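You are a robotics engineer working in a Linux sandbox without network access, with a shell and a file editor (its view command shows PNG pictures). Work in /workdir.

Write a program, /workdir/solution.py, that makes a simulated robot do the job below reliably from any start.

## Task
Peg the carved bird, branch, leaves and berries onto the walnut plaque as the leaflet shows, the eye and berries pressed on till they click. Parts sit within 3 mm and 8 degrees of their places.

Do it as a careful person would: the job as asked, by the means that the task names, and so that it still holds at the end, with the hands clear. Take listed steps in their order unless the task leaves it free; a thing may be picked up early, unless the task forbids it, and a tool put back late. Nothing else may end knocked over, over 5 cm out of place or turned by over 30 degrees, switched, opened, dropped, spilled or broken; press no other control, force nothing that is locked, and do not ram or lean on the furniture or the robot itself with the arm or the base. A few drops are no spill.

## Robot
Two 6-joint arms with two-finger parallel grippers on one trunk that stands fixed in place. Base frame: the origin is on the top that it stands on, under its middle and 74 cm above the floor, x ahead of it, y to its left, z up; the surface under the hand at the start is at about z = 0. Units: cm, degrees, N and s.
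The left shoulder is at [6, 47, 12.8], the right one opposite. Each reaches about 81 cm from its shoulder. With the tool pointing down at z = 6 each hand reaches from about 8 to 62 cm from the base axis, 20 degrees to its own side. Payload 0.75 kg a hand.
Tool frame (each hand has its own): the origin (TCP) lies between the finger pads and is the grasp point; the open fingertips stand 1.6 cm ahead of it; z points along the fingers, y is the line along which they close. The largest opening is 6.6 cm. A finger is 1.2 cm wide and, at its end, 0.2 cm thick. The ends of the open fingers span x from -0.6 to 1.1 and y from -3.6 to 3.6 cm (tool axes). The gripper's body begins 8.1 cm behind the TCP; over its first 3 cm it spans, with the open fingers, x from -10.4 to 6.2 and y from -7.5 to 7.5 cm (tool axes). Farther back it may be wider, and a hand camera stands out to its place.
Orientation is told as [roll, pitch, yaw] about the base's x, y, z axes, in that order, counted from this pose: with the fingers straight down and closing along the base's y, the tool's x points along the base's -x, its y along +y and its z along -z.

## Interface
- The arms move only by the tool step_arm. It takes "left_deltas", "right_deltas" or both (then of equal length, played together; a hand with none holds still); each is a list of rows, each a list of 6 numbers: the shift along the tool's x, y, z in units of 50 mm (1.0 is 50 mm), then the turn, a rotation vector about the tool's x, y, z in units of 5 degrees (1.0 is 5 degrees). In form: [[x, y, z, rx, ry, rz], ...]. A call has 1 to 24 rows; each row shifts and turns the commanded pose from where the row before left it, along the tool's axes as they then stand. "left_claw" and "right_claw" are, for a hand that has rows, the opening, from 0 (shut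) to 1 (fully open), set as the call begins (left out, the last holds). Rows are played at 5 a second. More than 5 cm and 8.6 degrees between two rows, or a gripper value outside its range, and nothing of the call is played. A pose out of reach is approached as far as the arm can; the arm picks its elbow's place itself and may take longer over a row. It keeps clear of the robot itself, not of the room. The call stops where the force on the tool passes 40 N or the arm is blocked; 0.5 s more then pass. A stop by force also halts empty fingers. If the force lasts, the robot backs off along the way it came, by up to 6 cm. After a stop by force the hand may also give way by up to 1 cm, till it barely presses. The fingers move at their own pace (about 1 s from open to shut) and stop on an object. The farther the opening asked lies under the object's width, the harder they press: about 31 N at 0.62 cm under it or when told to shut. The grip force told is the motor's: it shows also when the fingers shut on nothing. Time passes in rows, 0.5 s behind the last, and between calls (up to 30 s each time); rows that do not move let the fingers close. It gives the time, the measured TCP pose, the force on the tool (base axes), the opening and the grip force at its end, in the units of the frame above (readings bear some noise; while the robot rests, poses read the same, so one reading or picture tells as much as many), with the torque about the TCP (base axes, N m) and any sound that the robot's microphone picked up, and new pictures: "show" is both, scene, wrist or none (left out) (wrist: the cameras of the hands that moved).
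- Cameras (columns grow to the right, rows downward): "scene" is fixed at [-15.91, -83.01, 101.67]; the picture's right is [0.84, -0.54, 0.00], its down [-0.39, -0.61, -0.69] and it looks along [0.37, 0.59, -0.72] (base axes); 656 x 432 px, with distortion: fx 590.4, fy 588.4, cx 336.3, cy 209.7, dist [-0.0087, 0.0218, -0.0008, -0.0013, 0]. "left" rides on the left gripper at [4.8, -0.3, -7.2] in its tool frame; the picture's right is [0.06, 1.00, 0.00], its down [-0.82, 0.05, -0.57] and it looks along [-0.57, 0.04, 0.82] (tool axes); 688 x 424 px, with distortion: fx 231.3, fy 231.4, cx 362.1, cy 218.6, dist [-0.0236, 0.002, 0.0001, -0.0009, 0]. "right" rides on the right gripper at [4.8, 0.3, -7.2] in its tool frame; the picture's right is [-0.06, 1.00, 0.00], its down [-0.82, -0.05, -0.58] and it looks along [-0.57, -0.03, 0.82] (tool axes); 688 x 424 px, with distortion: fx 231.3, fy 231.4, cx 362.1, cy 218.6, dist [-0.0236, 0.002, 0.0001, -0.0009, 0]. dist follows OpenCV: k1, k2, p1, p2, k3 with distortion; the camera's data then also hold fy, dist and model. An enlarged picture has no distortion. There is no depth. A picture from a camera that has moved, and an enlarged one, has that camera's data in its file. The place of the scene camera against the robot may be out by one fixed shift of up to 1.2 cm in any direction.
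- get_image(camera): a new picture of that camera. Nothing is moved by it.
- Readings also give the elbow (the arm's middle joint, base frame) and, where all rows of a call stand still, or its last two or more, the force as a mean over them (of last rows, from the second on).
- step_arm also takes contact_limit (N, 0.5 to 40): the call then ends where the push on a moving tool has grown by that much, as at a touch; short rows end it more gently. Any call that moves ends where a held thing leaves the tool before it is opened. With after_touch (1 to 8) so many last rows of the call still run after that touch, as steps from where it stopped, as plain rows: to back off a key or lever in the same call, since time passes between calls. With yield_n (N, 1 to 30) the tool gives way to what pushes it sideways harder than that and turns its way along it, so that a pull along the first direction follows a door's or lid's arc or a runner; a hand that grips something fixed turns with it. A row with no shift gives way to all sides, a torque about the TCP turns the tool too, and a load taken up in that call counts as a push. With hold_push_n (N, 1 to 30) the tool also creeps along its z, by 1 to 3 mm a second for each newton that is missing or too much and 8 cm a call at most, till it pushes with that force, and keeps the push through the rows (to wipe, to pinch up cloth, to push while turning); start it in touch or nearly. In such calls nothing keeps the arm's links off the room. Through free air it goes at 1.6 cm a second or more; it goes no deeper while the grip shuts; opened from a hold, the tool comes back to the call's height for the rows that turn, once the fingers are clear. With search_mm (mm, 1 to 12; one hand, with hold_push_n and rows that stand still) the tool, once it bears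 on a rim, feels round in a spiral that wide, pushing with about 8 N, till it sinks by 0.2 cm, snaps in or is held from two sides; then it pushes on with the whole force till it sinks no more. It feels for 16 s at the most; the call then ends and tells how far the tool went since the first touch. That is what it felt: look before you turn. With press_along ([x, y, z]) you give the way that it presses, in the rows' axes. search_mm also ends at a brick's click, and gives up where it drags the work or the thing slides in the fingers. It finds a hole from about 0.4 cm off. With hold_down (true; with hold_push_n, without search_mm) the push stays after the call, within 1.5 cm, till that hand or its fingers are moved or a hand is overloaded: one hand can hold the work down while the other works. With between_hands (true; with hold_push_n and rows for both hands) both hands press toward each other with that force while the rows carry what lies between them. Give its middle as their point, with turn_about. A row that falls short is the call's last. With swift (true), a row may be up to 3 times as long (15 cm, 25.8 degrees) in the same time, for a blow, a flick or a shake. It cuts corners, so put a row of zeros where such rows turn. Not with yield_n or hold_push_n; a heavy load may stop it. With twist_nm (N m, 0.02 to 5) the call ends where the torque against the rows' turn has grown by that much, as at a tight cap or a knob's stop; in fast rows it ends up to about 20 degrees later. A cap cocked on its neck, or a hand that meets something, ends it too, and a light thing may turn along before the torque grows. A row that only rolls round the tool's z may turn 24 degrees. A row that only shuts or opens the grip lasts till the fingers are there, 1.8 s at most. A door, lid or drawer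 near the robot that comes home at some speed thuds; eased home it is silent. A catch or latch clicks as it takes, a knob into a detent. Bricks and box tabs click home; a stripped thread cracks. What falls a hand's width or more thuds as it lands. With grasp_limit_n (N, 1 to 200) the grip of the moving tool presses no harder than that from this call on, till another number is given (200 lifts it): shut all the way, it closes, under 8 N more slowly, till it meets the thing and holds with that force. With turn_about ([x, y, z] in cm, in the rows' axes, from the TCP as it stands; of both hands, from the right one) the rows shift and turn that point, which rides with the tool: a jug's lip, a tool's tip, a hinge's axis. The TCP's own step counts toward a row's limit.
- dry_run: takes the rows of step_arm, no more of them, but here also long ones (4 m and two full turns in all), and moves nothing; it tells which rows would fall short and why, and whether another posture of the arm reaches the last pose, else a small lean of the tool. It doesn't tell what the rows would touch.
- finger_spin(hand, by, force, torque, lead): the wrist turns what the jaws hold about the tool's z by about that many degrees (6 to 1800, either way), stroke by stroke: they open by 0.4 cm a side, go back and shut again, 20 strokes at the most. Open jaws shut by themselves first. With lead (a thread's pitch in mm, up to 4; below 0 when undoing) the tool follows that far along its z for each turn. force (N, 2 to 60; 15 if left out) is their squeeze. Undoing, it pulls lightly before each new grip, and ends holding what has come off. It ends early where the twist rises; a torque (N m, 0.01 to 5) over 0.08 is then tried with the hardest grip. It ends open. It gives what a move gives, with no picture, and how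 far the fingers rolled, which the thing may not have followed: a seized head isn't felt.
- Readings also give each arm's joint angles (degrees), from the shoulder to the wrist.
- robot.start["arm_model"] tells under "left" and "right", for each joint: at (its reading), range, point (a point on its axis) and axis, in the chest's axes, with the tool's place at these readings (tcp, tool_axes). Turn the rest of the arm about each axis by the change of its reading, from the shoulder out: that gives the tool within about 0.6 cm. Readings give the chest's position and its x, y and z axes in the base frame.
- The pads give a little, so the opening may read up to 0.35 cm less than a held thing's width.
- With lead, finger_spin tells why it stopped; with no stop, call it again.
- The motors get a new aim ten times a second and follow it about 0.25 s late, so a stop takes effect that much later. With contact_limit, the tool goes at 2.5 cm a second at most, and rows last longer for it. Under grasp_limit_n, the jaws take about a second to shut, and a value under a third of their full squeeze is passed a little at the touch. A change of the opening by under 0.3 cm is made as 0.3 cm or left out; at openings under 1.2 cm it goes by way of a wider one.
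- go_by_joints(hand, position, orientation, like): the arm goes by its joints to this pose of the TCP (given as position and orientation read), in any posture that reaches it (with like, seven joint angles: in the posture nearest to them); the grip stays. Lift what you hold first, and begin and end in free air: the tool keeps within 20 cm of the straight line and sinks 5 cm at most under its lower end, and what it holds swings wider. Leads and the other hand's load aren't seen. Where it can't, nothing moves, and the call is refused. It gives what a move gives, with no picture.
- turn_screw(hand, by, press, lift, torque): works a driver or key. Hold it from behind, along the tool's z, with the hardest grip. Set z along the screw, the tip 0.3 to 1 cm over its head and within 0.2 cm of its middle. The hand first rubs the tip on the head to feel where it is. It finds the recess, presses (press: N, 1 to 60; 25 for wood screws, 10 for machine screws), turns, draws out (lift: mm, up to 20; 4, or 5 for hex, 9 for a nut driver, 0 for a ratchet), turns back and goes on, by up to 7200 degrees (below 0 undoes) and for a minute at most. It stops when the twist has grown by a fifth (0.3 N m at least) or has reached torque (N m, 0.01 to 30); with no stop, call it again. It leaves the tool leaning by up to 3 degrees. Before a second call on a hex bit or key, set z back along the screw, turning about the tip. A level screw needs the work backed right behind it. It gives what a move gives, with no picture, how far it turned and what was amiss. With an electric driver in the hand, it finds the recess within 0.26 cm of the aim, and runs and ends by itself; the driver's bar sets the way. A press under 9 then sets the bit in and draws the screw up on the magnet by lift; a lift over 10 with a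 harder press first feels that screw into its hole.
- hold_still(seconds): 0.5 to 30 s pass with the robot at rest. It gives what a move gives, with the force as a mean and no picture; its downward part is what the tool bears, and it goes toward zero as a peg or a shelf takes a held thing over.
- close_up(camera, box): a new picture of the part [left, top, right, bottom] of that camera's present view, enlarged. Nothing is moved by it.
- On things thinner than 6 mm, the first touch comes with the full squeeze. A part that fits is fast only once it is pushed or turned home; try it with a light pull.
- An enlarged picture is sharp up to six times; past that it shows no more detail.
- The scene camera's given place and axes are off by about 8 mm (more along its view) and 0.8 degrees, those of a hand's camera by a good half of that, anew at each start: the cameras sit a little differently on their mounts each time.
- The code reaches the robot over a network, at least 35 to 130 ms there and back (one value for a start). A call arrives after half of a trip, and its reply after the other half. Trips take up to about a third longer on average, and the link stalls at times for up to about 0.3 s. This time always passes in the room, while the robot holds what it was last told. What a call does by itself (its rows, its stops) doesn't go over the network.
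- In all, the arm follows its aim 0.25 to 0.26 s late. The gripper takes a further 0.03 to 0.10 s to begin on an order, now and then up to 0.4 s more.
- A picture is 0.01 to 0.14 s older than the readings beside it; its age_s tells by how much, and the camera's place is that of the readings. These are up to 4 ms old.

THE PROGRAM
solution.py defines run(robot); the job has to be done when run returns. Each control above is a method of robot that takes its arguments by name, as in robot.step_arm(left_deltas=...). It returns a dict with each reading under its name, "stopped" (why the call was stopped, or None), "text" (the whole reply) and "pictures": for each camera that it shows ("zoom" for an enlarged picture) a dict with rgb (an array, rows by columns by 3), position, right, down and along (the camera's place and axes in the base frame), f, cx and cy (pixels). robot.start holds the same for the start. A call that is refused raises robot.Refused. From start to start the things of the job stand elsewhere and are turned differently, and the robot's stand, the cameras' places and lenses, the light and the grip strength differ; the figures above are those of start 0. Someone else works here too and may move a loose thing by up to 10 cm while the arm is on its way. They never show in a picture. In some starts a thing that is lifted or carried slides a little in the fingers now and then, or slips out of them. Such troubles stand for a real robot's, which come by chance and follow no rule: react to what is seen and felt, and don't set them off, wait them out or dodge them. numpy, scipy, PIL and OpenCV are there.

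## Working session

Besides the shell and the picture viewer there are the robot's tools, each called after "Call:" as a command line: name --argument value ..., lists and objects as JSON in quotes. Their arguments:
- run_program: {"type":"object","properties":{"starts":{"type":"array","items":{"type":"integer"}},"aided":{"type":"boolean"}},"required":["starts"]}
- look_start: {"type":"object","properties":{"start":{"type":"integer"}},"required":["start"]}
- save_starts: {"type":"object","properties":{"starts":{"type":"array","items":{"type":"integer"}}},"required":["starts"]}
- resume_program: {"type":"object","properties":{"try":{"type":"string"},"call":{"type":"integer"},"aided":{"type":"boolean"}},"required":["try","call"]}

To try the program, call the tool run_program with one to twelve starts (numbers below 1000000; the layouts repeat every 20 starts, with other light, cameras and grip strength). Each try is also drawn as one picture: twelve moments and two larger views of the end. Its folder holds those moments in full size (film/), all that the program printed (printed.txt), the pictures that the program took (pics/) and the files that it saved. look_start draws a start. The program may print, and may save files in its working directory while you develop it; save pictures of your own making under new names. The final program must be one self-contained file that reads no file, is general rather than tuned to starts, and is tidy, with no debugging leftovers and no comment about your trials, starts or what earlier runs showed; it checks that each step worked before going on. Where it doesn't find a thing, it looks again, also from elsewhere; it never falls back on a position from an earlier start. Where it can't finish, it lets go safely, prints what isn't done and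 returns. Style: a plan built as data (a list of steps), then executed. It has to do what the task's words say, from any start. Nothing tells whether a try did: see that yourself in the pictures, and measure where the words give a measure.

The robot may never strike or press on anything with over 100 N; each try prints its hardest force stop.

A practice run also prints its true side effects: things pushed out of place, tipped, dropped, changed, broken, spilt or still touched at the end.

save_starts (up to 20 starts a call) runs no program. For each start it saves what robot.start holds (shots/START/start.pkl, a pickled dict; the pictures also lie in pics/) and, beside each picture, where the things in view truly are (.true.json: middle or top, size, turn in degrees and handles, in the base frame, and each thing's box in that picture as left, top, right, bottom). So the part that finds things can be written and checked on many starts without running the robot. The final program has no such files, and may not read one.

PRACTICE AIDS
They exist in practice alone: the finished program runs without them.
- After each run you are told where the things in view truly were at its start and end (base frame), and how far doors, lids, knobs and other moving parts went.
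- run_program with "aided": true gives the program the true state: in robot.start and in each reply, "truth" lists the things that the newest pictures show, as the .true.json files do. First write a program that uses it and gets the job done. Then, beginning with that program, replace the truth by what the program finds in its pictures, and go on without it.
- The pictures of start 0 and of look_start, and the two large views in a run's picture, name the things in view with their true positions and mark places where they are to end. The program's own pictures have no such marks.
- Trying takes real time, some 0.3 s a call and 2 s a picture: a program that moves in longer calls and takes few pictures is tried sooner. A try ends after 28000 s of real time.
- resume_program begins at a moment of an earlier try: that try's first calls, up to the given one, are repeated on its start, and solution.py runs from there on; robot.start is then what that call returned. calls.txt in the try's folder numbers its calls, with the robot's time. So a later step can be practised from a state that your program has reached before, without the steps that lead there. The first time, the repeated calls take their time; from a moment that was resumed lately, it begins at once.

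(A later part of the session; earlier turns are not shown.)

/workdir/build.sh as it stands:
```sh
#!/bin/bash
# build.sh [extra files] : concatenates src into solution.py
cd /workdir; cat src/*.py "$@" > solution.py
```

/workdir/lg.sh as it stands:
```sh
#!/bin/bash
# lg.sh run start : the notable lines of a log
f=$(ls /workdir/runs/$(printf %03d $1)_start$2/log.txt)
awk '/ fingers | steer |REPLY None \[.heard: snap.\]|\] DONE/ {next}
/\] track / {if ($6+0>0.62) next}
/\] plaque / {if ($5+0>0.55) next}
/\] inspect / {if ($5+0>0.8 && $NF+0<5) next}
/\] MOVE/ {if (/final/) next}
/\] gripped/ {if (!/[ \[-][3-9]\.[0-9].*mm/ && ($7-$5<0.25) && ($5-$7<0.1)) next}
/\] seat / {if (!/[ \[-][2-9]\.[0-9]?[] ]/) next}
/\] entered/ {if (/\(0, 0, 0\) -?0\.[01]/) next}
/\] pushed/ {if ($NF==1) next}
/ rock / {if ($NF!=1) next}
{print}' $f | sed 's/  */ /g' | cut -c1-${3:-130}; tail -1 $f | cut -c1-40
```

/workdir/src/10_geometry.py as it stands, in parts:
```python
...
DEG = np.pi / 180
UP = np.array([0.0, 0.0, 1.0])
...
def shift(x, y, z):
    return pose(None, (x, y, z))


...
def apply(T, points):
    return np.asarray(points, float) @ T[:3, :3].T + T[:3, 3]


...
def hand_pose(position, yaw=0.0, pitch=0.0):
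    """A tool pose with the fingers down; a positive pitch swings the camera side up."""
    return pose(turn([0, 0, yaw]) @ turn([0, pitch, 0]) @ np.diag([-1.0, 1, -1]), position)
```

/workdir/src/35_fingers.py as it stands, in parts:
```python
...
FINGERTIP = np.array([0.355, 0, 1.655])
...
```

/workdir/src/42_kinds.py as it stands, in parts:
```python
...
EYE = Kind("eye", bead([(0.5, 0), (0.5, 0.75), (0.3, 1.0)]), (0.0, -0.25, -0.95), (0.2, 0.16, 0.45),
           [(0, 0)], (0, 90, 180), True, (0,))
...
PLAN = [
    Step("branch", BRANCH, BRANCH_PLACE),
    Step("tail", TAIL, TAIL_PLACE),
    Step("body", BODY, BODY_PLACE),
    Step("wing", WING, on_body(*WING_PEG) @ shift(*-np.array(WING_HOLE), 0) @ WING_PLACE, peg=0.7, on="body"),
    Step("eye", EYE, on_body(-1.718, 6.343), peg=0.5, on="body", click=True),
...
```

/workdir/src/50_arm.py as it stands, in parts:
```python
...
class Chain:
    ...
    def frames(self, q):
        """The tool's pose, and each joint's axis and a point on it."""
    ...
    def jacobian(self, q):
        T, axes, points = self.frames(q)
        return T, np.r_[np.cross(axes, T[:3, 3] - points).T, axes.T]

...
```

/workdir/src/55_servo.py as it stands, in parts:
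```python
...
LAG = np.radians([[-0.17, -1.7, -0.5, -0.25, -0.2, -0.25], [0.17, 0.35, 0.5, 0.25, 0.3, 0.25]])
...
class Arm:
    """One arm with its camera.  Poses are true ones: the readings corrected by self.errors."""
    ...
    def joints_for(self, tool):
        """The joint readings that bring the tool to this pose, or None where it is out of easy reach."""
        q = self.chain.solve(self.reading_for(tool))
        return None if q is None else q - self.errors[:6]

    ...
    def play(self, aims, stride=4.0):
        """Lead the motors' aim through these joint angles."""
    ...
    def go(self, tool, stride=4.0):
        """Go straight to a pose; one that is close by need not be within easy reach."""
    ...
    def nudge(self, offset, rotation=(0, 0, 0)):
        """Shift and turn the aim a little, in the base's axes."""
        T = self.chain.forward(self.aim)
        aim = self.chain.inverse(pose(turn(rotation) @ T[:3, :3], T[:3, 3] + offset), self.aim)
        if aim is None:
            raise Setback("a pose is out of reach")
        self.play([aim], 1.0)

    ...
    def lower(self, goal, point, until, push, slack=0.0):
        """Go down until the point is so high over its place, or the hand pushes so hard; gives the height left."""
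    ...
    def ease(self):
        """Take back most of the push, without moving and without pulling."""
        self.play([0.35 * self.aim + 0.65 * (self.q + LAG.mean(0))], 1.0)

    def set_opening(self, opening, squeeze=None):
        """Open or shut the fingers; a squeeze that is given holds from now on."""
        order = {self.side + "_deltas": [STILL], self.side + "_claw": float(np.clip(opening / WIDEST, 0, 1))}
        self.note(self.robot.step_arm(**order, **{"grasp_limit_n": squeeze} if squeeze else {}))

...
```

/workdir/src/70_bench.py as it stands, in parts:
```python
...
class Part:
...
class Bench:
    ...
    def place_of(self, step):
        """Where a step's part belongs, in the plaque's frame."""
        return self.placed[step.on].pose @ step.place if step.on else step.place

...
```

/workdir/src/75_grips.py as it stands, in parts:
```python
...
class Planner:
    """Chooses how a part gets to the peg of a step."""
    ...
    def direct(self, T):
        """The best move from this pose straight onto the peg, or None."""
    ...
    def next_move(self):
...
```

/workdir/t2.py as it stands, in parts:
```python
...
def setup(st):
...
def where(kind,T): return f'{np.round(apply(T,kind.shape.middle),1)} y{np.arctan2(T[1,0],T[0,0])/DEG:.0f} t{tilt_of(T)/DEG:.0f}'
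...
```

View /workdir/pics/m.png

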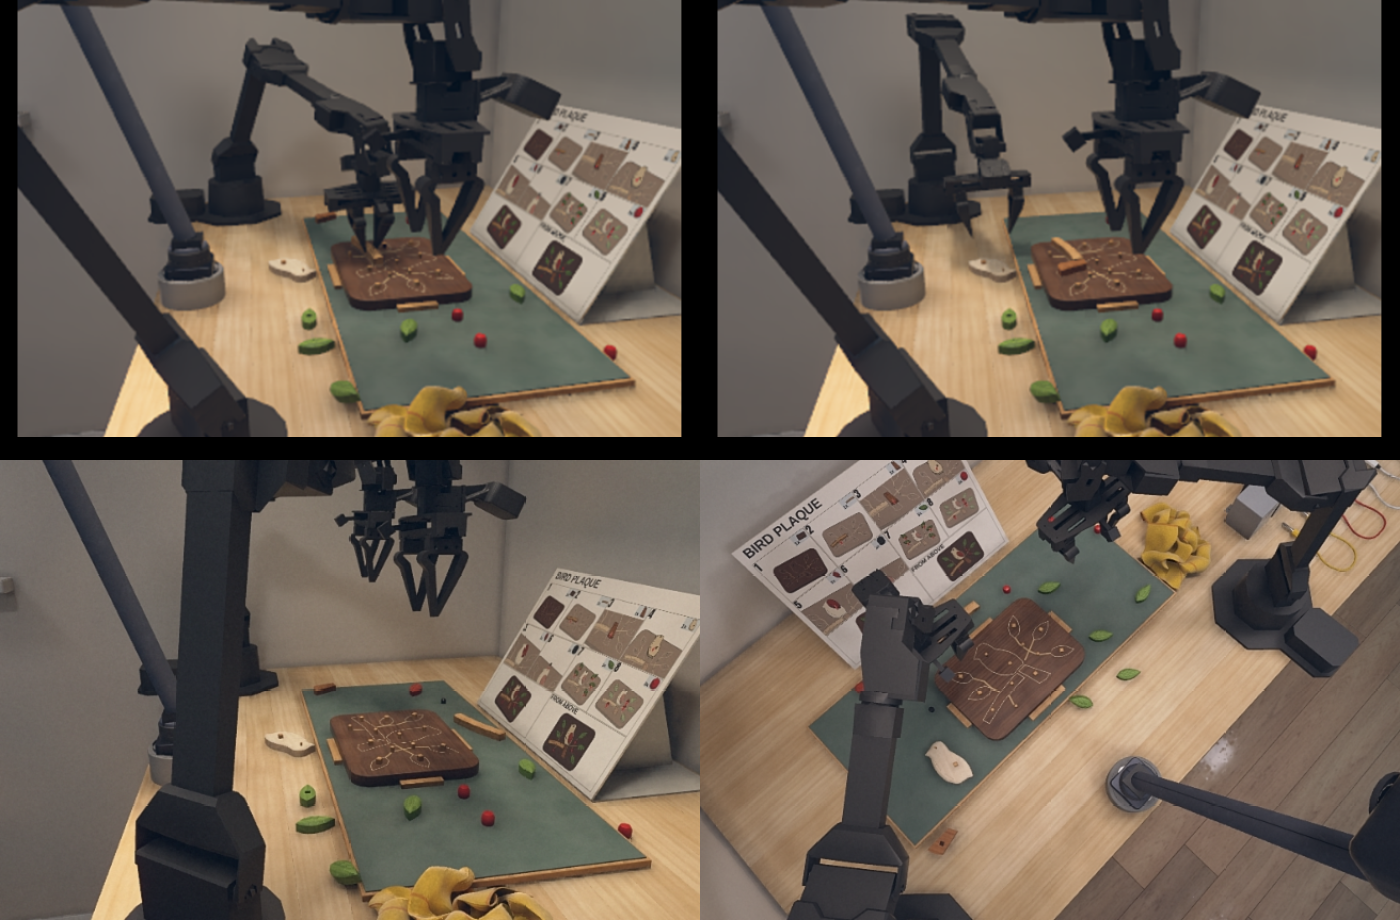

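```bash
cd /workdir && grep -n "entered berry 1" -B8 -A16 runs/028_start14/log.txt | sed 's/  */ /g' | cut -c1-120; grep "entered eye" -A24 runs/028_start14/log.txt | sed 's/  */ /g' | cut -c1-100; for s in 9 2 5; do echo == $s; ./lg.sh 28 $s 130; done
```

```text
206-[662 s137 745s] MOVE berry 1 0.07 right final [ 3.6 0. 19. ]mm [ 0. 180. 0.]deg 2.8
207-[664 s138 748s] track berry 0.9 [ 0.2 -0.1 0. ]mm [-0. -0. 0.3]deg
208-[673 s138 757s] gripped 1.48 of 1.6 [ 0.7 -0. 1.7]mm [ 0.2 0.2 -0.2]deg
209-[675 s139 759s] track berry 0.96 [-0.2 0.1 -0.7]mm [-0. -0.2 3. ]deg
210-[678 s140 768s] track berry 0.9 [ 0. -0. -0.1]mm [-0. -0. 0.2]deg
211-[679 s141 768s] plaque 0.8 [0.5 0.4 1. ]mm [-0.1 -0.1 0.6]deg
212-[681 s142 770s] track berry 0.91 [0. 0. 0.]mm [-0. -0. -0.9]deg
213-[682 s143 770s] plaque 0.74 [1. 0.3 0.1]mm [-0.1 -0.4 0.5]deg
214:[701 s143 786s] entered berry 1 (0, 0, 0) 0.3 [-2.1 -2. -3. ] [ 4.7 9.3 18.2]
215-[709 s143 792s] pushed [ 4.6 7.4 29.4] 0
216-[710 s143 793s] rock [0.25 0. ] [ 2.4 -0.2 1.6] [ 4.5 7.4 29.7] 0
217-[711 s143 794s] rock [0.25 0. ] [ 2.4 -0.2 1.5] [ 3.7 5.3 29.1] 0
218-[712 s143 795s] rock [0.25 0. ] [ 2.4 -0.3 1.5] [ 3.5 5.7 28.3] 0
219-[713 s143 795s] rock [-0.25 0. ] [ 2.4 -0.4 1.5] [11.1 19.7 29.1] 0
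220-[714 s143 796s] rock [-0.25 0. ] [ 2.4 -0.4 1.4] [ 8.3 10.6 20.7] 0
221-[715 s143 797s] rock [-0.25 0. ] [0. 0.1 1.6] [ 1.4 -6.3 13.5] 0
222-[716 s143 798s] rock [0. 0.] [0. 0.1 1.6] [ 2.6 -6. 13.4] 0
223-[717 s143 799s] rock [0. 0.] [0. 0.1 1.6] [ 1.5 -8.6 13.9] 0
224-[718 s143 800s] rock [0. 0.] [0. 0.1 1.6] [ 3.6 -4.2 14.9] 0
225-[719 s143 800s] rock [0. 0.25] [0. 0.1 1.6] [14.2 25.9 22.3] 0
226-[720 s143 801s] REPLY stopped in row 1 (right hand): the force on the tool passed its limit at 40 N (the readings ar
227-[720 s143 801s] SETBACK the arm was stopped
[252 s70 312s] entered eye (0, 0, 0) -0.05 [-0.4 1.3 0.5] [ 8.3 -10.3 15.1]
[262 s70 320s] pushed [-3.2 1.8 26.5] 0
[263 s70 321s] rock [0.25 0. ] [-2.2 0.4 2.1] [ 6.1 -12.2 27.7] 0
[264 s70 322s] rock [0.25 0. ] [-2.1 0.4 2. ] [ 5.6 -13.6 24.6] 0
[265 s70 323s] rock [0.25 0. ] [-1.1 -0. 2. ] [ 4.9 -11.5 19.3] 0
[266 s70 324s] rock [-0.25 0. ] [-0.1 -0.2 1.7] [-8.4 4.6 13.5] 0
[267 s70 324s] rock [-0.25 0. ] [ 0.1 -0.2 1.7] [-11.3 8.1 14.9] 0
[268 s70 325s] rock [-0.25 0. ] [ 0.1 -0.3 1.7] [-11.4 9.4 16.4] 0
[269 s70 326s] rock [0. 0.] [ 0.2 -0.2 1.7] [-12. 10.2 15.5] 0
[270 s70 327s] rock [0. 0.] [ 0.3 -0.2 1.8] [-10.2 8.6 16.5] 0
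[271 s70 328s] rock [0. 0.] [ 0.3 -0.1 1.8] [-2.9 -0.2 22.6] 0
[272 s70 328s] rock [0. 0.25] [ 0.3 -0.1 1.8] [-11.2 9. 18.4] 0
[273 s70 329s] rock [0. 0.25] [ 0.3 -0.1 1.7] [-13.6 11.6 15.8] 0
[274 s70 330s] rock [0. 0.25] [0.4 0.1 1.5] [-16.5 14.8 18.5] 0
[275 s70 331s] rock [ 0. -0.25] [0.3 0.2 1.6] [-0.4 -4.8 24.4] 0
[276 s70 332s] rock [ 0. -0.25] [0.2 0.3 1.7] [-2.5 -1.9 26. ] 0
[277 s70 332s] rock [ 0. -0.25] [0.1 0.3 1.7] [ 5.3 -10.4 26.4] 0
[278 s70 333s] rock [0. 0.] [0.1 0.3 1.7] [ 6.1 -10.9 26.4] 0
[279 s70 334s] rock [0. 0.] [0.2 0.3 1.7] [ 9.3 -15.6 24.8] 0
[280 s70 335s] rock [0. 0.] [0.2 0.2 1.7] [ 7.5 -13.4 25.2] 0
[285 s71 342s] plaque 0.78 [ 0. 1.4 -0.2]mm [-0.3 0. -0. ]deg
[286 s72 342s] track eye 0.76 [-0.5 -0. 1.2]mm [ 0. -0. 0.]deg
[286 s72 342s] seat eye [ 0.2 0.1 1.2 0. -0. 0. ]
[289 s73 349s] track eye 0.86 [-0.9 0.4 0.7]mm [ 0. -0. -0.]deg
[317 s73 372s] pushed [ 11.1 -15.9 31.5] 0
== 9
[57 s25 93s] survey 0 [-22. 21.] 177 leaf 25,-18 0.92; wing 49,22 0.91; leaf 39,-18 0.90; leaf 25,-31 0.81; berry 45,-11 0.81; bra
[59 s26 104s] inspect 0.8 branch at [47.4 0.9 2.1] yaw -91 tilt 6
[69 s29 124s] inspect 0.77 branch at [47.4 0.8 2.2] yaw -91 tilt 8
[78 s32 141s] inspect 0.78 branch at [47.4 0.8 2.2] yaw -91 tilt 7
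[124 s42 188s] inspect 1.17 tail at [17.6 31.4 0.7] yaw 99 tilt 180
[124 s42 188s] MOVE tail 7.04 left tail at [25.4 31.2 2.7] yaw 120 tilt 100 [ 1. 3.8 -10.1]mm [ 19.3 -25.7 72.2]deg 6.13
[138 s43 207s] gripped 4.89 of 4.93 [ 0.1 -0.6 1. ]mm [-0. 0.1 0.3]deg
[149 s45 221s] set down -0.28 [-4.1 7.3 9.1]
[155 s46 229s] inspect 0.79 tail at [25.2 31.2 2.5] yaw 121 tilt 89
[157 s47 231s] inspect 0.79 tail at [25.2 31.2 2.5] yaw 121 tilt 89
[157 s47 231s] MOVE tail 3.98 left tail at [27.1 30.8 2.2] yaw 0 tilt 10 [ 2.5 9.1 19.5]mm [108.9 82.1 -56.7]deg 6.14
[169 s48 247s] gripped 4.96 of 4.94 [-0.1 0.7 2.1]mm [ 0.4 0.1 -0.5]deg
[178 s50 259s] set down -0.18 [2.8 0.8 4.9]
[221 s57 305s] entered tail (0, 0, 0) 0.88 [-1. 0.8 -8.8] [ 3.1 -7.8 14.9]
[257 s63 340s] gripped 4.96 of 5.03 [ 0.3 0.3 -0.2]mm [-0.3 -0.1 0. ]deg
[282 s68 360s] entered body (0, 0, 0) 0.87 [-0.6 0.8 -8.7] [ 7.8 -12.1 15.5]
[325 s78 400s] slid? 0.63 [-0.6 0.1 -0.6]mm [ 0.8 0.2 -0.1]deg
[553 s127 628s] inspect 0.95 leaf at [18. -5.2 1.4] yaw 36 tilt 21
[566 s129 646s] tight route -68.1
[713 s160 790s] entered berry 3 (0, 0, 0) 0.7 [-1. -0.4 -7. ] [ 0.8 1.7 12. ]
[782 s186 837s] track berry 0.0 [-0. -0. -0.]mm [0. 0. 0.]deg
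[792 s192 848s] seat berry 3 [-0.1  0.2 
== 2
[57 s25 96s] survey 0 [-22. 21.] 157 leaf 25,-23 0.86; leaf 27,-30 0.86; tail 26,29 0.85; leaf 49,-7 0.85; branch 50,18 0.81; leaf
[60 s26 108s] inspect 0.54 branch at [49.6 17.6 2.2] yaw 84 tilt 9
[62 s27 114s] inspect 0.77 branch at [49.6 17.6 2.1] yaw 83 tilt 10
[62 s27 114s] MOVE branch 4.55 left branch at [45.1 20. 1.9] yaw 60 tilt 0 [-3.5 2.9 20.8]mm [168. -0. -0.]deg 3.11
[65 s28 124s] MOVE branch 1.97 left branch at [45.1 20. 1.9] yaw 60 tilt 0 [12.9 1.4 18.9]mm [175. -23. 23.]deg 3.16
[77 s30 137s] track branch 0.04 [ 0. -0.6 0. ]mm [ 0.2 -0. -0.8]deg
[77 s30 137s] slid? 0.17 [-1.5 0.5 17.7]mm [ 6.6 35.3 -5.2]deg
[79 s31 140s] track branch 0.07 [ 0. -0.6 0. ]mm [ 0.2 -0. -0.8]deg
[79 s31 140s] slid? 0.14 [-1.4 0.4 17. ]mm [ 6.7 35.4 -5. ]deg
[84 s31 145s] set down 0.08 [-1.7 0.5 9.5]
[130 s40 197s] REPLY None ['the left upper arm leant on something, up to 9 N'] 
[132 s41 203s] REPLY None ['the left upper arm leant on something, up to 11 N'] 
[134 s42 205s] track tail 0.0 [ 0. -0. -0.]mm [0. 0. 0.]deg
[134 s42 205s] SETBACK the part is no longer where it was seen
[137 s43 208s] inspect -0.05 tail at [26.3 29.5 2. ] yaw -118 tilt 0
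[139 s44 210s] around tail at [34.6 25.3 2. ] yaw -120 tilt 0 0.84
[139 s44 210s] around tail at [34.8 11. 3.8] yaw 90 tilt 0 0.21
[155 s48 226s] track tail 0.62 [-0. -0. -0.]mm [-0. 0. -0.]deg
[155 s48 226s] slid? 0.83 [0.5 0.7 0.4]mm [3.2 5.2 0. ]deg
[197 s55 268s] gripped 4.96 of 5.04 [-0.8 -0.4 -0.5]mm [ 0.3 0.2 -0.3]deg
[273 s69 348s] entered wing (0, 0, 0) 0.54 [-0.1 0.8 -5.4] [ 11.3 -17.3 14.2]
[529 s119 612s] inspect 1.2 leaf at [16.7 -6.2 0.6] yaw -72 tilt 180
[529 s119 612s] MOVE leaf 5 2.71 right leaf at [ 26.5 -21.6 2.3] yaw 90 tilt 100 [ 0. -5.4 -9.7]mm [-27.4 -27.4 -86.9]deg 6.11
[541 s120 631s] gripped 4.82 of 4.91 [1.3 0.1 3.3]mm [-0.2 -0.2 0. ]deg
[550 s122 645s] set down 0.35 [-1.1 -0.4 11.4]
[556 s123 652s] inspect 0.82 leaf at [ 26.5 -21.2 2.3] yaw 90 tilt 89
[556 s123 652s] MOVE leaf 5 4.56 right leaf at [ 27.2 -21.6 2. ] yaw -150 tilt 0 [ 0. -10.3 19.9]mm [-100.8 100.8 41.8]deg 6.11
[559 s124 661s] MOVE leaf 5 9.74 right leaf at [ 27.3 -21.5 2.1] yaw -60 tilt 10 [-1.4 -9.9 16.6]mm [-83.2 95.7 48.1]deg 5.56
[570 s125 672s] gripped 4.79 of 4.86 [-1.6 0.3 1.5]mm [0.1 0.4 0.2]deg
[579 s127 685s] set down 0.05 [ 0.2 1. 10.5]
[666 s143 780s] entered berry 1 (0, 0, 0) 0.58 [-0.5 -0.6 -5.8] [ 2.9 7.9 14.2]
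[768 s163 883s] entered berry 3 (0, 0, 0) 0.78 [-0.2 -0.7 -7.8] [ 3.7 2.6 17.4]
[831 s189 928s] track berry 0.0 [-0. 0. 0.]mm [0. 0. 0.]deg
[841 s195 940s] seat berry 3 [-0.1  0.3 
== 5
[57 s25 90s] survey 0 [-21. 21.] 129 leaf 25,-29 0.91; wing 42,32 0.91; leaf 32,-18 0.88; tail 29,27 0.87; leaf 38,-16 0.86; berry
[62 s27 108s] track branch 0.53 [0.8 0. 0.7]mm [-0. 0.1 0. ]deg
[73 s27 118s] gripped 1.65 of 1.68 [1.1 1.3 3.4]mm [-0.2 0.4 -0.4]deg
[75 s28 120s] track branch 0.57 [-0.1 0.3 -1.3]mm [-0. 0.6 -0.2]deg
[75 s28 120s] slid? 0.74 [-0.1 0.3 -1.7]mm [ 0.2 0. -0.1]deg
[153 s44 193s] inspect 0.97 body at [19.3 18.6 1.5] yaw -78 tilt 17
[165 s45 206s] gripped 4.94 of 5.03 [-0.7 0.5 1.3]mm [ 0.4 -0.4 0.2]deg
[288 s68 316s] pushed [ 6.8 -10.7 28.2] 0
[340 s71 362s] pressed 0.01 [ 8.6 -13.7 26.5] 180.0
[479 s101 503s] inspect 1.2 leaf at [ 17. -30.8 0.7] yaw -64 tilt 180
[479 s101 503s] MOVE leaf 4 2.64 right leaf at [ 28.1 -29.9 2.3] yaw -150 tilt 100 [ 0. -11.1 -5.6]mm [-31.3 31.3 86. ]deg 6.11
[489 s102 515s] gripped 4.78 of 4.91 [ 0.7 -0.1 0.5]mm [0.4 0.4 0.2]deg
[499 s104 527s] set down -0.23 [2.1 6.7 8.8]
[505 s105 535s] inspect 0.86 leaf at [ 28.1 -29.9 2.3] yaw -149 tilt 89
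[505 s105 535s] MOVE leaf 4 3.41 right leaf at [ 27.6 -29.4 2.1] yaw 120 tilt 10 [ 0. -14.4 12.5]mm [-94.2 -94.2 -49. ]deg 6.11
[516 s106 552s] gripped 4.81 of 4.91 [ 0.6 -0.7 2. ]mm [-0.7 -0. 0.2]deg
[527 s108 565s] set down -0.14 [0.5 1.3 9.3]
[576 s118 616s] MOVE leaf 5 0.0 right leaf at [ 27.7 -21.8 2. ] yaw 0 tilt 0 [ 0. 3.6 19. ]mm [ 127.3 -127.3 -0. ]deg 6.11
[591 s119 631s] gripped 4.83 of 4.91 [ 0.3 -0.5 1.6]mm [ 0.5 0. -0.1]deg
[600 s121 642s] set down -0.0 [ 0.4 1.3 12.5]
[621 s125 666s] track leaf 0.57 [-0. -0. 0.]mm [ 0. 0. -0.1]deg
[621 s125 666s] slid? 0.77 [0. 0.1 0.4]mm [ 1.8 -3. -0.7]deg
[632 s128 674s] entered leaf 5 (0, 0, 0) 0.5 [-0.1 -0.3 -5. ] [ 2.7 1.9 15.8]
[636 s130 677s] SETBACK the part has slid too far in the fingers
[644 s131 685s] set down 0.09 [ 2.3 0.2 17.6]
[733 s147 761s] entered berry 1 (0, 0, 0) 0.24 [-1.5 -0.5 -2.4] [ 4.2 10.1 17. ]
[778 s156 812s] entered berry 2 (0, 0, 0) 0.39 [-0.5 -1.3 -3.9] [ 5.7 8.3 14.4]
[828 s165 856s] entered berry 3 (0, 0, 0) 0.67 [-2.1 -1.1 -6.7] [ 4.8 4.9 15.4]
[832 s167 858s] SETBACK the part has slid too far in the fingers
[839 s168 865s] set down 0.29 [-2.7 -3.3 17.3]
[925 s199 929s] track berry 0.0 [ 0. -0. -0.]mm [0. 0. 0.]deg
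[935 s205 940s] seat berry 3 [ 0. 0.2 0.6 0. 0. -2.1]
[935 s205 940s] seat berry 3 [ 0.   0.2 
```

```bash
cd /workdir && cat > e12.py <<'EOF'
def run(robot):
    arms=[Arm(robot,s) for s in('left','right')];rng=np.random.default_rng(0)
    for arm in arms:
        D=[]
        for i in range(50):
            arm.play([arm.aim+rng.normal(0,1.0,6)*DEG*[.6,1,.6,1,1,1]],1.0)
            T,J=arm.chain.jacobian(arm.q)
            D.append(np.r_[arm.aim-arm.q,J.T@np.r_[arm.force,100*np.array(arm.reply[arm.side+'_torque'])]/100])
        D=np.array(D)
        for j in range(6):
            a,b=np.polyfit(D[:,j],-D[:,6+j],1);print(arm.side,j,'K',round(a,1),'zero at',round(-b/a/DEG,2),'r',round(np.corrcoef(D[:,j],D[:,6+j])[0,1],2),'lag',np.round(np.percentile(D[:,j],[5,95])/DEG,2))
EOF
./build.sh devtools.py e12.py; cat > t4.py <<'EOF'
from t2 import *
arms,b=setup(17)
for st in PLAN[:4]: b.placed[st.name]=Part(st.kind,b.place_of(st));b.loose=[p for p in b.loose if p.kind is not st.kind]
part=[p for p in b.loose if p.kind is EYE][0]
for xyz in ((49.8,-9.6,1.2),(47.3,-11.3,1.2),(47.3,-11.3,1.15),(47.3,-11.3,1.1),(47.3,-11.3,1.0),(47.5,-11.5,1.2)):
    part.pose=shift(*xyz);P=Planner(arms,b,part,PLAN[4]);m=P.direct(part.pose);n=P.next_move()
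    print(xyz,m and (m.arm.side,round(m.cost,2)),[(e[2].side[0],round(e[0],1)) for e in P.endings][:6],n.final,round(n.cost,2),where(EYE,n.end))
EOF
python3 t4.py; grep "inspect.*eye\|track eye" runs/028_start17/log.txt | head -8 | cut -c1-100
```

```text
(49.8, -9.6, 1.2) ('right', np.float64(0.51)) [('l', np.float64(0.4)), ('l', np.float64(0.4)), ('l', np.float64(0.0)), ('l', np.float64(0.0)), ('l', 0.0), ('l', 0.0)] True 0.51 [39.   1.7  5.1] y-150 t0
(47.3, -11.3, 1.2) ('right', np.float64(0.51)) [('l', np.float64(0.4)), ('l', np.float64(0.4)), ('l', np.float64(0.0)), ('l', np.float64(0.0)), ('l', 0.0), ('l', 0.0)] True 0.51 [39.   1.7  5.1] y-150 t0
(47.3, -11.3, 1.15) ('right', np.float64(0.51)) [('l', np.float64(0.4)), ('l', np.float64(0.4)), ('l', np.float64(0.0)), ('l', np.float64(0.0)), ('l', 0.0), ('l', 0.0)] True 0.51 [39.   1.7  5.1] y-150 t0
(47.3, -11.3, 1.1) ('right', np.float64(0.51)) [('l', np.float64(0.4)), ('l', np.float64(0.4)), ('l', np.float64(0.0)), ('l', np.float64(0.0)), ('l', 0.0), ('l', 0.0)] True 0.51 [39.   1.7  5.1] y-150 t0
(47.3, -11.3, 1.0) None [('l', np.float64(0.4)), ('l', np.float64(0.4)), ('l', np.float64(0.0)), ('l', np.float64(0.0)), ('l', 0.0), ('l', 0.0)] False 2.01 [ 47.2 -11.5   1.7] y150 t0
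(47.5, -11.5, 1.2) ('right', np.float64(0.51)) [('l', np.float64(0.4)), ('l', np.float64(0.4)), ('l', np.float64(0.0)), ('l', np.float64(0.0)), ('l', 0.0), ('l', 0.0)] True 0.51 [39.   1.7  5.1] y-150 t0
[267 s63 321s] inspect 1.0 eye at [49.9 -9.6  1.5] yaw -0 tilt 0
[270 s64 332s] track eye 0.77 [ 0.2 -0.2 -0.1]mm [ 0.  -0.  -0.2]deg
[284 s65 345s] track eye 0.97 [-0.3 -0.   0.7]mm [-0.  -0.8 -0. ]deg
[287 s66 355s] track eye 1.0 [-0.  0.  0.]mm [-0. -0. -0.]deg
[303 s67 370s] inspect 0.99 eye at [ 47.4 -11.3   1.5] yaw 1 tilt 0
[305 s68 373s] track eye 0.82 [-0.  -0.3  0.4]mm [-0.  -0.  -0.3]deg
[321 s69 391s] track eye 1.0 [-0.4 -0.   0. ]mm [-0. -0. -0.]deg
[323 s70 393s] track eye 1.0 [-0.  0.  0.]mm [-0.  -0.  -0.2]deg
```

Call:
run_program --starts '[14,3]'

```text
start 14: the program ran to its end; ended at 98 s after 100 calls; force stops 0; side effects: none; picture: runs/029_start14/film.png
truly, at the start (base frame, cm): carved branch middle [48.0, 4.9, 2.0], turned 101.0 degrees; carved bird body middle [16.1, 6.6, 1.2], turned -166.0 degrees; carved tail middle [25.2, 32.7, 2.0], turned -82.0 degrees; carved wing middle [43.3, 28.3, 1.9], turned -54.0 degrees; carved leaf middle [29.5, -20.6, 2.0], turned -114.0 degrees; carved leaf middle [19.1, -32.1, 1.4], turned -62.0 degrees; carved leaf middle [17.3, -20.3, 0.8], turned 4.0 degrees; carved leaf middle [17.0, -13.0, 0.8], turned 83.0 degrees; carved leaf middle [48.6, -12.8, 2.0], turned -102.0 degrees; eye bead middle [46.8, 20.3, 1.7], turned -7.0 degrees; wooden berry middle [37.2, -18.0, 2.0], turned -102.0 degrees; wooden berry middle [37.6, -25.4, 2.0], turned -21.0 degrees; wooden berry middle [53.2, -29.5, 0.8], turned 119.0 degrees; walnut plaque middle [32.7, 0.0, 2.6], turned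 -90.0 degrees; bird plaque project board middle [36.2, 0.0, 1.0], turned -90.0 degrees; duster middle [28.5, -44.2, 1.9], its own corners [[37.2, -44.5, 0.1], [25.9, -50.6, 0.1], [28.7, -39.4, 0.1], [35.0, -42.8, 3.6]], 17% lying open
truly, at the end (base frame, cm): carved branch middle [48.0, 4.9, 2.0], turned 101.0 degrees; carved bird body middle [16.1, 6.6, 1.2], turned -166.0 degrees; carved tail middle [25.2, 32.7, 2.0], turned -82.0 degrees; carved wing middle [43.3, 28.3, 1.9], turned -54.0 degrees; carved leaf middle [29.5, -20.6, 2.0], turned -114.0 degrees; carved leaf middle [19.1, -32.1, 1.4], turned -62.0 degrees; carved leaf middle [17.3, -20.3, 0.8], turned 4.0 degrees; carved leaf middle [17.0, -13.0, 0.8], turned 83.0 degrees; carved leaf middle [48.6, -12.8, 2.0], turned -102.0 degrees; eye bead middle [46.8, 20.3, 1.7], turned -7.0 degrees; wooden berry middle [37.2, -18.0, 2.0], turned -102.0 degrees; wooden berry middle [37.6, -25.4, 2.0], turned -21.0 degrees; wooden berry middle [53.2, -29.5, 0.8], turned 119.0 degrees; walnut plaque middle [32.7, 0.0, 2.6], turned -90.0 degrees; bird plaque project board middle [36.2, 0.0, 1.0], turned -90.0 degrees; leaflet middle [63.5, 0.0, 13.3], turned -90.0 degrees
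left 0 K 88.0 zero at -0.14 r -0.55 lag [-0.26  0.2 ]
left 1 K 57.7 zero at -0.19 r -0.43 lag [-1.68  0.2 ]
left 2 K 206.2 zero at 0.46 r -0.45 lag [-0.56  0.47]
left 3 K 24.2 zero at 0.03 r -0.33 lag [-0.34  0.17]
left 4 K 118.8 zero at 0.44 r -0.37 lag [-0.69  0.39]
left 5 K 4.7 zero at -0.08 r -0.46 lag [-0.27  0.4 ]
right 0 K 26.9 zero at -0.09 r -0.22 lag [-0.33  0.22]
right 1 K -6.0 zero at 0.08 r 0.04 lag [-1.94  0.23]
right 2 K 364.4 zero at 0.18 r -0.78 lag [-0.66  0.71]
right 3 K 16.5 zero at 0.08 r -0.33 lag [-0.33  0.32]
right 4 K 14.2 zero at 2.3 r -0.04 lag [-0.56  0.55]
right 5 K 3.3 zero at 0.03 r -0.35 lag [-0.42  0.29]

start 3: the program ran to its end; ended at 100 s after 100 calls; force stops 0; side effects: none; picture: runs/029_start3/film.png
truly, at the start (base frame, cm): carved branch middle [47.3, -1.5, 2.0], turned -110.0 degrees; carved bird body middle [16.0, 19.7, 1.8], turned 101.0 degrees; carved tail middle [20.7, 31.5, 2.0], turned 124.0 degrees; carved wing middle [47.9, 26.5, 1.9], turned 162.0 degrees; carved leaf middle [17.5, -8.1, 0.8], turned 64.0 degrees; carved leaf middle [16.6, -20.9, 0.8], turned -66.0 degrees; carved leaf middle [26.1, -17.2, 2.0], turned -85.0 degrees; carved leaf middle [17.2, -26.8, 0.8], turned -169.0 degrees; carved leaf middle [38.8, -20.3, 2.0], turned 43.0 degrees; eye bead middle [51.1, 13.7, 1.7], turned 39.0 degrees; wooden berry middle [43.5, -15.4, 2.0], turned -32.0 degrees; wooden berry middle [37.5, -26.0, 2.0], turned -139.0 degrees; wooden berry middle [38.5, -30.2, 2.0], turned -113.0 degrees; walnut plaque middle [32.7, 0.0, 2.6], turned -90.0 degrees; bird plaque project board middle [36.2, 0.0, 1.0], turned -90.0 degrees; duster middle [28.5, -44.2, 1.9], its own corners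 [[37.2, -44.5, 0.1], [25.9, -50.6, 0.1], [28.7, -39.4, 0.1], [34.9, -42.9, 3.6]], 17% lying open
truly, at the end (base frame, cm): carved branch middle [47.3, -1.5, 2.0], turned -110.0 degrees; carved bird body middle [16.0, 19.7, 1.8], turned 101.0 degrees; carved tail middle [20.7, 31.5, 2.0], turned 124.0 degrees; carved wing middle [47.9, 26.5, 1.9], turned 162.0 degrees; carved leaf middle [17.5, -8.1, 0.8], turned 64.0 degrees; carved leaf middle [16.6, -20.9, 0.8], turned -66.0 degrees; carved leaf middle [26.1, -17.2, 2.0], turned -85.0 degrees; carved leaf middle [17.2, -26.8, 0.8], turned -169.0 degrees; carved leaf middle [38.8, -20.3, 2.0], turned 43.0 degrees; eye bead middle [51.1, 13.7, 1.7], turned 39.0 degrees; wooden berry middle [43.5, -15.4, 2.0], turned -32.0 degrees; wooden berry middle [37.5, -26.0, 2.0], turned -139.0 degrees; wooden berry middle [38.5, -30.2, 2.0], turned -113.0 degrees; bird plaque project board middle [36.2, 0.0, 1.0], turned -90.0 degrees; walnut plaque middle [32.7, 0.0, 2.6], turned -90.0 degrees; leaflet middle [64.0, 3.2, 13.3], turned -91.0 degrees
left 0 K 19.3 zero at -0.39 r -0.12 lag [-0.21  0.22]
left 1 K 48.5 zero at -0.12 r -0.35 lag [-1.85  0.09]
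left 2 K 440.9 zero at 0.09 r -0.81 lag [-0.58  0.36]
left 3 K 20.3 zero at 0.1 r -0.33 lag [-0.37  0.21]
left 4 K 117.1 zero at 0.54 r -0.29 lag [-0.36  0.4 ]
left 5 K 6.0 zero at 0.05 r -0.65 lag [-0.27  0.52]
right 0 K 83.7 zero at -0.04 r -0.58 lag [-0.25  0.25]
right 1 K 13.5 zero at -0.84 r -0.1 lag [-1.87  0.11]
right 2 K 363.2 zero at 0.2 r -0.74 lag [-0.55  0.61]
right 3 K 15.7 zero at 0.02 r -0.27 lag [-0.38  0.23]
right 4 K 99.8 zero at 0.32 r -0.28 lag [-0.49  0.51]
right 5 K 3.2 zero at 0.03 r -0.41 lag [-0.36  0.27]
```

```bash
cd /workdir && cat > e12.py <<'EOF'
K=np.array([43,265,300,10.4,37,10.4])*100
def bear(arm,point,push):
    T,axes,points=arm.chain.frames(arm.q)
    tq=(np.cross(axes,apply(T,point)-points)*push).sum(1)
    lag=LAG.mean(0);lag[1]=LAG[1,1]
    arm.play([arm.q+lag+tq/K],1.0)
def run(robot):
    arms=[Arm(robot,s) for s in('left','right')]
    for arm,xy,yaw,lean in ((arms[1],(46.5,-6.5),45,0),(arms[1],(33,-30),45,30),(arms[1],(33,-30),135,25)):
        goal=hand_pose((*xy,1.2),yaw*DEG,lean*DEG)@shift(*-FINGERTIP)
        for mode in ('cart','joint'):
            arm.go(shift(0,0,9)@goal);arm.set_opening(0);arm.go(shift(0,0,3)@goal,1.0);arm.lower(goal,FINGERTIP,-3,3)
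            T0,q0=arm.tool,arm.q;print(mode,xy,yaw,lean,'touch',arm.force,'lag',np.round((arm.aim-arm.q)/DEG,1))
            for F in (4,8,12,16,20,24):
                if mode=='joint': bear(arm,FINGERTIP,-F*UP)
                else: arm.nudge([0,0,-.4])
                if F%8==0: print('  ',F,arm.force,'tip',np.round((apply(arm.tool,FINGERTIP)-apply(T0,FINGERTIP))*10,1),'dq',np.round((arm.q-q0)/DEG,1),'lag',np.round((arm.aim-arm.q)/DEG,1))
            arm.ease();arm.go(shift(0,0,9)@goal,2.0)
EOF
./build.sh devtools.py e12.py
```

```text
(no output)
```

Call:
run_program --starts '[14]'

```text
start 14: the program crashed; ended at 0 s after 0 calls; force stops 0; side effects: none; picture: runs/030_start14/film.png
truly, at the start (base frame, cm): carved branch middle [48.0, 4.9, 2.0], turned 101.0 degrees; carved bird body middle [16.1, 6.6, 1.2], turned -166.0 degrees; carved tail middle [25.2, 32.7, 2.0], turned -82.0 degrees; carved wing middle [43.3, 28.3, 1.9], turned -54.0 degrees; carved leaf middle [29.5, -20.6, 2.0], turned -114.0 degrees; carved leaf middle [19.1, -32.1, 1.4], turned -62.0 degrees; carved leaf middle [17.3, -20.3, 0.8], turned 4.0 degrees; carved leaf middle [17.0, -13.0, 0.8], turned 83.0 degrees; carved leaf middle [48.6, -12.8, 2.0], turned -102.0 degrees; eye bead middle [46.8, 20.3, 1.7], turned -7.0 degrees; wooden berry middle [37.2, -18.0, 2.0], turned -102.0 degrees; wooden berry middle [37.6, -25.4, 2.0], turned -21.0 degrees; wooden berry middle [53.2, -29.5, 0.8], turned 119.0 degrees; walnut plaque middle [32.7, 0.0, 2.6], turned -90.0 degrees; bird plaque project board middle [36.2, 0.0, 1.0], turned -90.0 degrees; duster middle [28.5, -44.2, 1.9], its own corners [[37.2, -44.5, 0.1], [25.9, -50.6, 0.1], [28.7, -39.4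, 0.1], [35.0, -42.8, 3.6]], 17% lying open
truly, at the end (base frame, cm): carved branch middle [48.0, 4.9, 2.0], turned 101.0 degrees; carved bird body middle [16.1, 6.6, 1.2], turned -166.0 degrees; carved tail middle [25.2, 32.7, 2.0], turned -82.0 degrees; carved wing middle [43.3, 28.3, 1.9], turned -54.0 degrees; carved leaf middle [29.5, -20.6, 2.0], turned -114.0 degrees; carved leaf middle [19.1, -32.1, 1.4], turned -62.0 degrees; carved leaf middle [17.3, -20.3, 0.8], turned 4.0 degrees; carved leaf middle [17.0, -13.0, 0.8], turned 83.0 degrees; carved leaf middle [48.6, -12.8, 2.0], turned -102.0 degrees; eye bead middle [46.8, 20.3, 1.7], turned -7.0 degrees; wooden berry middle [37.2, -18.0, 2.0], turned -102.0 degrees; wooden berry middle [37.6, -25.4, 2.0], turned -21.0 degrees; wooden berry middle [53.2, -29.5, 0.8], turned 119.0 degrees; walnut plaque middle [32.7, 0.0, 2.6], turned -90.0 degrees; bird plaque project board middle [36.2, 0.0, 1.0], turned -90.0 degrees; duster middle [28.5, -44.2, 1.9], its own corners [[37.2, -44.5, 0.1], [25.9, -50.6, 0.1], [28.7, -39.4, 0.1], [35.0, -42.8, 3.6]], 17% lying open
Traceback (most recent call last):
  File "solution.py", line 2055, in run
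    arm.go(shift(0,0,9)@goal);arm.set_opening(0);arm.go(shift(0,0,3)@goal,1.0);arm.lower(goal,FINGERTIP,-3,3)
    ~~~~~~^^^^^^^^^^^^^^^^^^^
  File "solution.py", line 893, in go
    raise Setback("a pose is out of reach")
<run_path>.Setback: a pose is out of reach
```

```bash
cd /workdir && sed -i 's/(46.5,-6.5),45,0/(44.5,-9),45,0/; s/shift(0,0,9)@goal/shift(0,0,6)@goal/g' e12.py && ./build.sh devtools.py e12.py && python3 - <<'EOF'
from t2 import *
arms,b=setup(14)
for xy,yaw,lean in (((44.5,-9),45,0),((33,-30),45,30),((33,-30),135,25)):
    goal=hand_pose((*xy,1.2),yaw*DEG,lean*DEG)@shift(*-FINGERTIP);print(arms[1].joints_for(shift(0,0,6)@goal))
EOF
```

```text
[ 0.779  0.735  0.911  0.     1.496 -0.006]
[ 0.62   0.35   1.676 -0.083  1.633 -0.149]
[ 0.862 -0.001  2.14  -0.495  1.092 -1.243]
```

Call:
run_program --starts '[14]'

```text
start 14: the program crashed; ended at 48 s after 45 calls; force stops 1, the hardest at 45 N; side effects: plaque board is still touched; picture: runs/031_start14/film.png
truly, at the start (base frame, cm): carved branch middle [48.0, 4.9, 2.0], turned 101.0 degrees; carved bird body middle [16.1, 6.6, 1.2], turned -166.0 degrees; carved tail middle [25.2, 32.7, 2.0], turned -82.0 degrees; carved wing middle [43.3, 28.3, 1.9], turned -54.0 degrees; carved leaf middle [29.5, -20.6, 2.0], turned -114.0 degrees; carved leaf middle [19.1, -32.1, 1.4], turned -62.0 degrees; carved leaf middle [17.3, -20.3, 0.8], turned 4.0 degrees; carved leaf middle [17.0, -13.0, 0.8], turned 83.0 degrees; carved leaf middle [48.6, -12.8, 2.0], turned -102.0 degrees; eye bead middle [46.8, 20.3, 1.7], turned -7.0 degrees; wooden berry middle [37.2, -18.0, 2.0], turned -102.0 degrees; wooden berry middle [37.6, -25.4, 2.0], turned -21.0 degrees;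 wooden berry middle [53.2, -29.5, 0.8], turned 119.0 degrees; walnut plaque middle [32.7, 0.0, 2.6], turned -90.0 degrees; bird plaque project board middle [36.2, 0.0, 1.0], turned -90.0 degrees; duster middle [28.5, -44.2, 1.9], its own corners [[37.2, -44.5, 0.1], [25.9, -50.6, 0.1], [28.7, -39.4, 0.1], [35.0, -42.8, 3.6]], 17% lying open
truly, at the end (base frame, cm): carved branch middle [48.0, 4.9, 2.0], turned 101.0 degrees; carved bird body middle [16.1, 6.6, 1.2], turned -166.0 degrees; carved tail middle [25.2, 32.7, 2.0], turned -82.0 degrees; carved wing middle [43.3, 28.3, 1.9], turned -54.0 degrees; carved leaf middle [29.5, -20.6, 2.0], turned -114.0 degrees; carved leaf middle [19.1, -32.1, 1.4], turned -62.0 degrees; carved leaf middle [17.3, -20.3, 0.8], turned 4.0 degrees; carved leaf middle [17.0, -13.0, 0.8], turned 83.0 degrees; carved leaf middle [48.6, -12.8, 2.0], turned -102.0 degrees; eye bead middle [46.8, 20.3, 1.7], turned -7.0 degrees; wooden berry middle [37.2, -18.0, 2.0], turned -102.0 degrees; wooden berry middle [37.6, -25.4, 2.0], turned -21.0 degrees; wooden berry middle [53.2, -29.5, 0.8], turned 119.0 degrees; duster middle [28.5, -44.2, 1.9], its own corners [[37.2, -44.5, 0.1], [25.9, -50.6, 0.1], [28.7, -39.4, 0.1], [35.0, -42.8, 3.6]], 17% lying open; walnut plaque middle [32.7, 0.0, 2.6], turned -90.0 degrees; bird plaque project board middle [36.2, 0.0, 1.0], turned -90.0 degrees
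cart (44.5, -9) 45 0 touch [ 9.3  7.8 14.1] lag [ 0.   0.4  0.4  0.3 -0.6 -0. ]
   8 [ 4.1  4.  20.3] tip [1.2 0.8 0.1] dq [-0.  -0.1  0.2  0.  -0.6 -0. ] lag [ 0.1  1.1  0.8  0.3 -1.1  0. ]
   16 [ 3.4  3.8 25.2] tip [1.9 1.8 0.1] dq [-0.  -0.5  0.8  0.  -1.6 -0. ] lag [ 0.   2.   0.7  0.3 -1.2 -0. ]
   24 [-0.7 -0.9 31.7] tip [ 3.2  3.3 -0. ] dq [ 0.  -0.6  1.   0.  -2.3  0. ] lag [ 0.   2.6  1.   0.3 -1.6 -0. ]
joint (44.5, -9) 45 0 touch [12.1 12.5 16. ] lag [-0.1  0.1  1.1 -0.2 -1.  -0.4]
   8 [-14.8 -16.9  12. ] tip [-0.1 -0.1 -0.3] dq [ 0.1  0.5 -0.8 -0.3  0.8  0.2] lag [-0.1  1.   0.9  0.2 -0.5 -0.1]
   16 [-15.7 -16.   18.2] tip [-0.   0.1 -0.7] dq [ 0.1  0.8 -1.4 -0.3  1.4  0.2] lag [ 0.   2.1  1.1  0.1 -0.3  0. ]
   24 [ 2.2  1.7 31.6] tip [ 0.1  0.2 -0.9] dq [ 0.1  1.  -1.6 -0.3  1.5  0.2] lag [-0.   3.1  1.4  0.2 -0.3  0. ]
cart (33, -30) 45 30 touch [ 3.5  4.6 17.5] lag [-0.   0.8  0.3 -0.2 -0.7  0.4]
   8 [ 5.9  6.4 32.3] tip [-0.1  0.1 -0.3] dq [ 0.1  0.   0.  -0.1 -0.1  0.1] lag [-0.1  1.7  0.5 -0.2 -1.9  0.4]
Traceback (most recent call last):
  File "solution.py", line 2059, in run
    else: arm.nudge([0,0,-.4])
          ~~~~~~~~~^^^^^^^^^^^
  File "solution.py", line 903, in nudge
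    self.play([aim], 1.0)
    ~~~~~~~~~^^^^^^^^^^^^
  File "solution.py", line 879, in play
    raise Setback("the arm was stopped")
<run_path>.Setback: the arm was stopped
```

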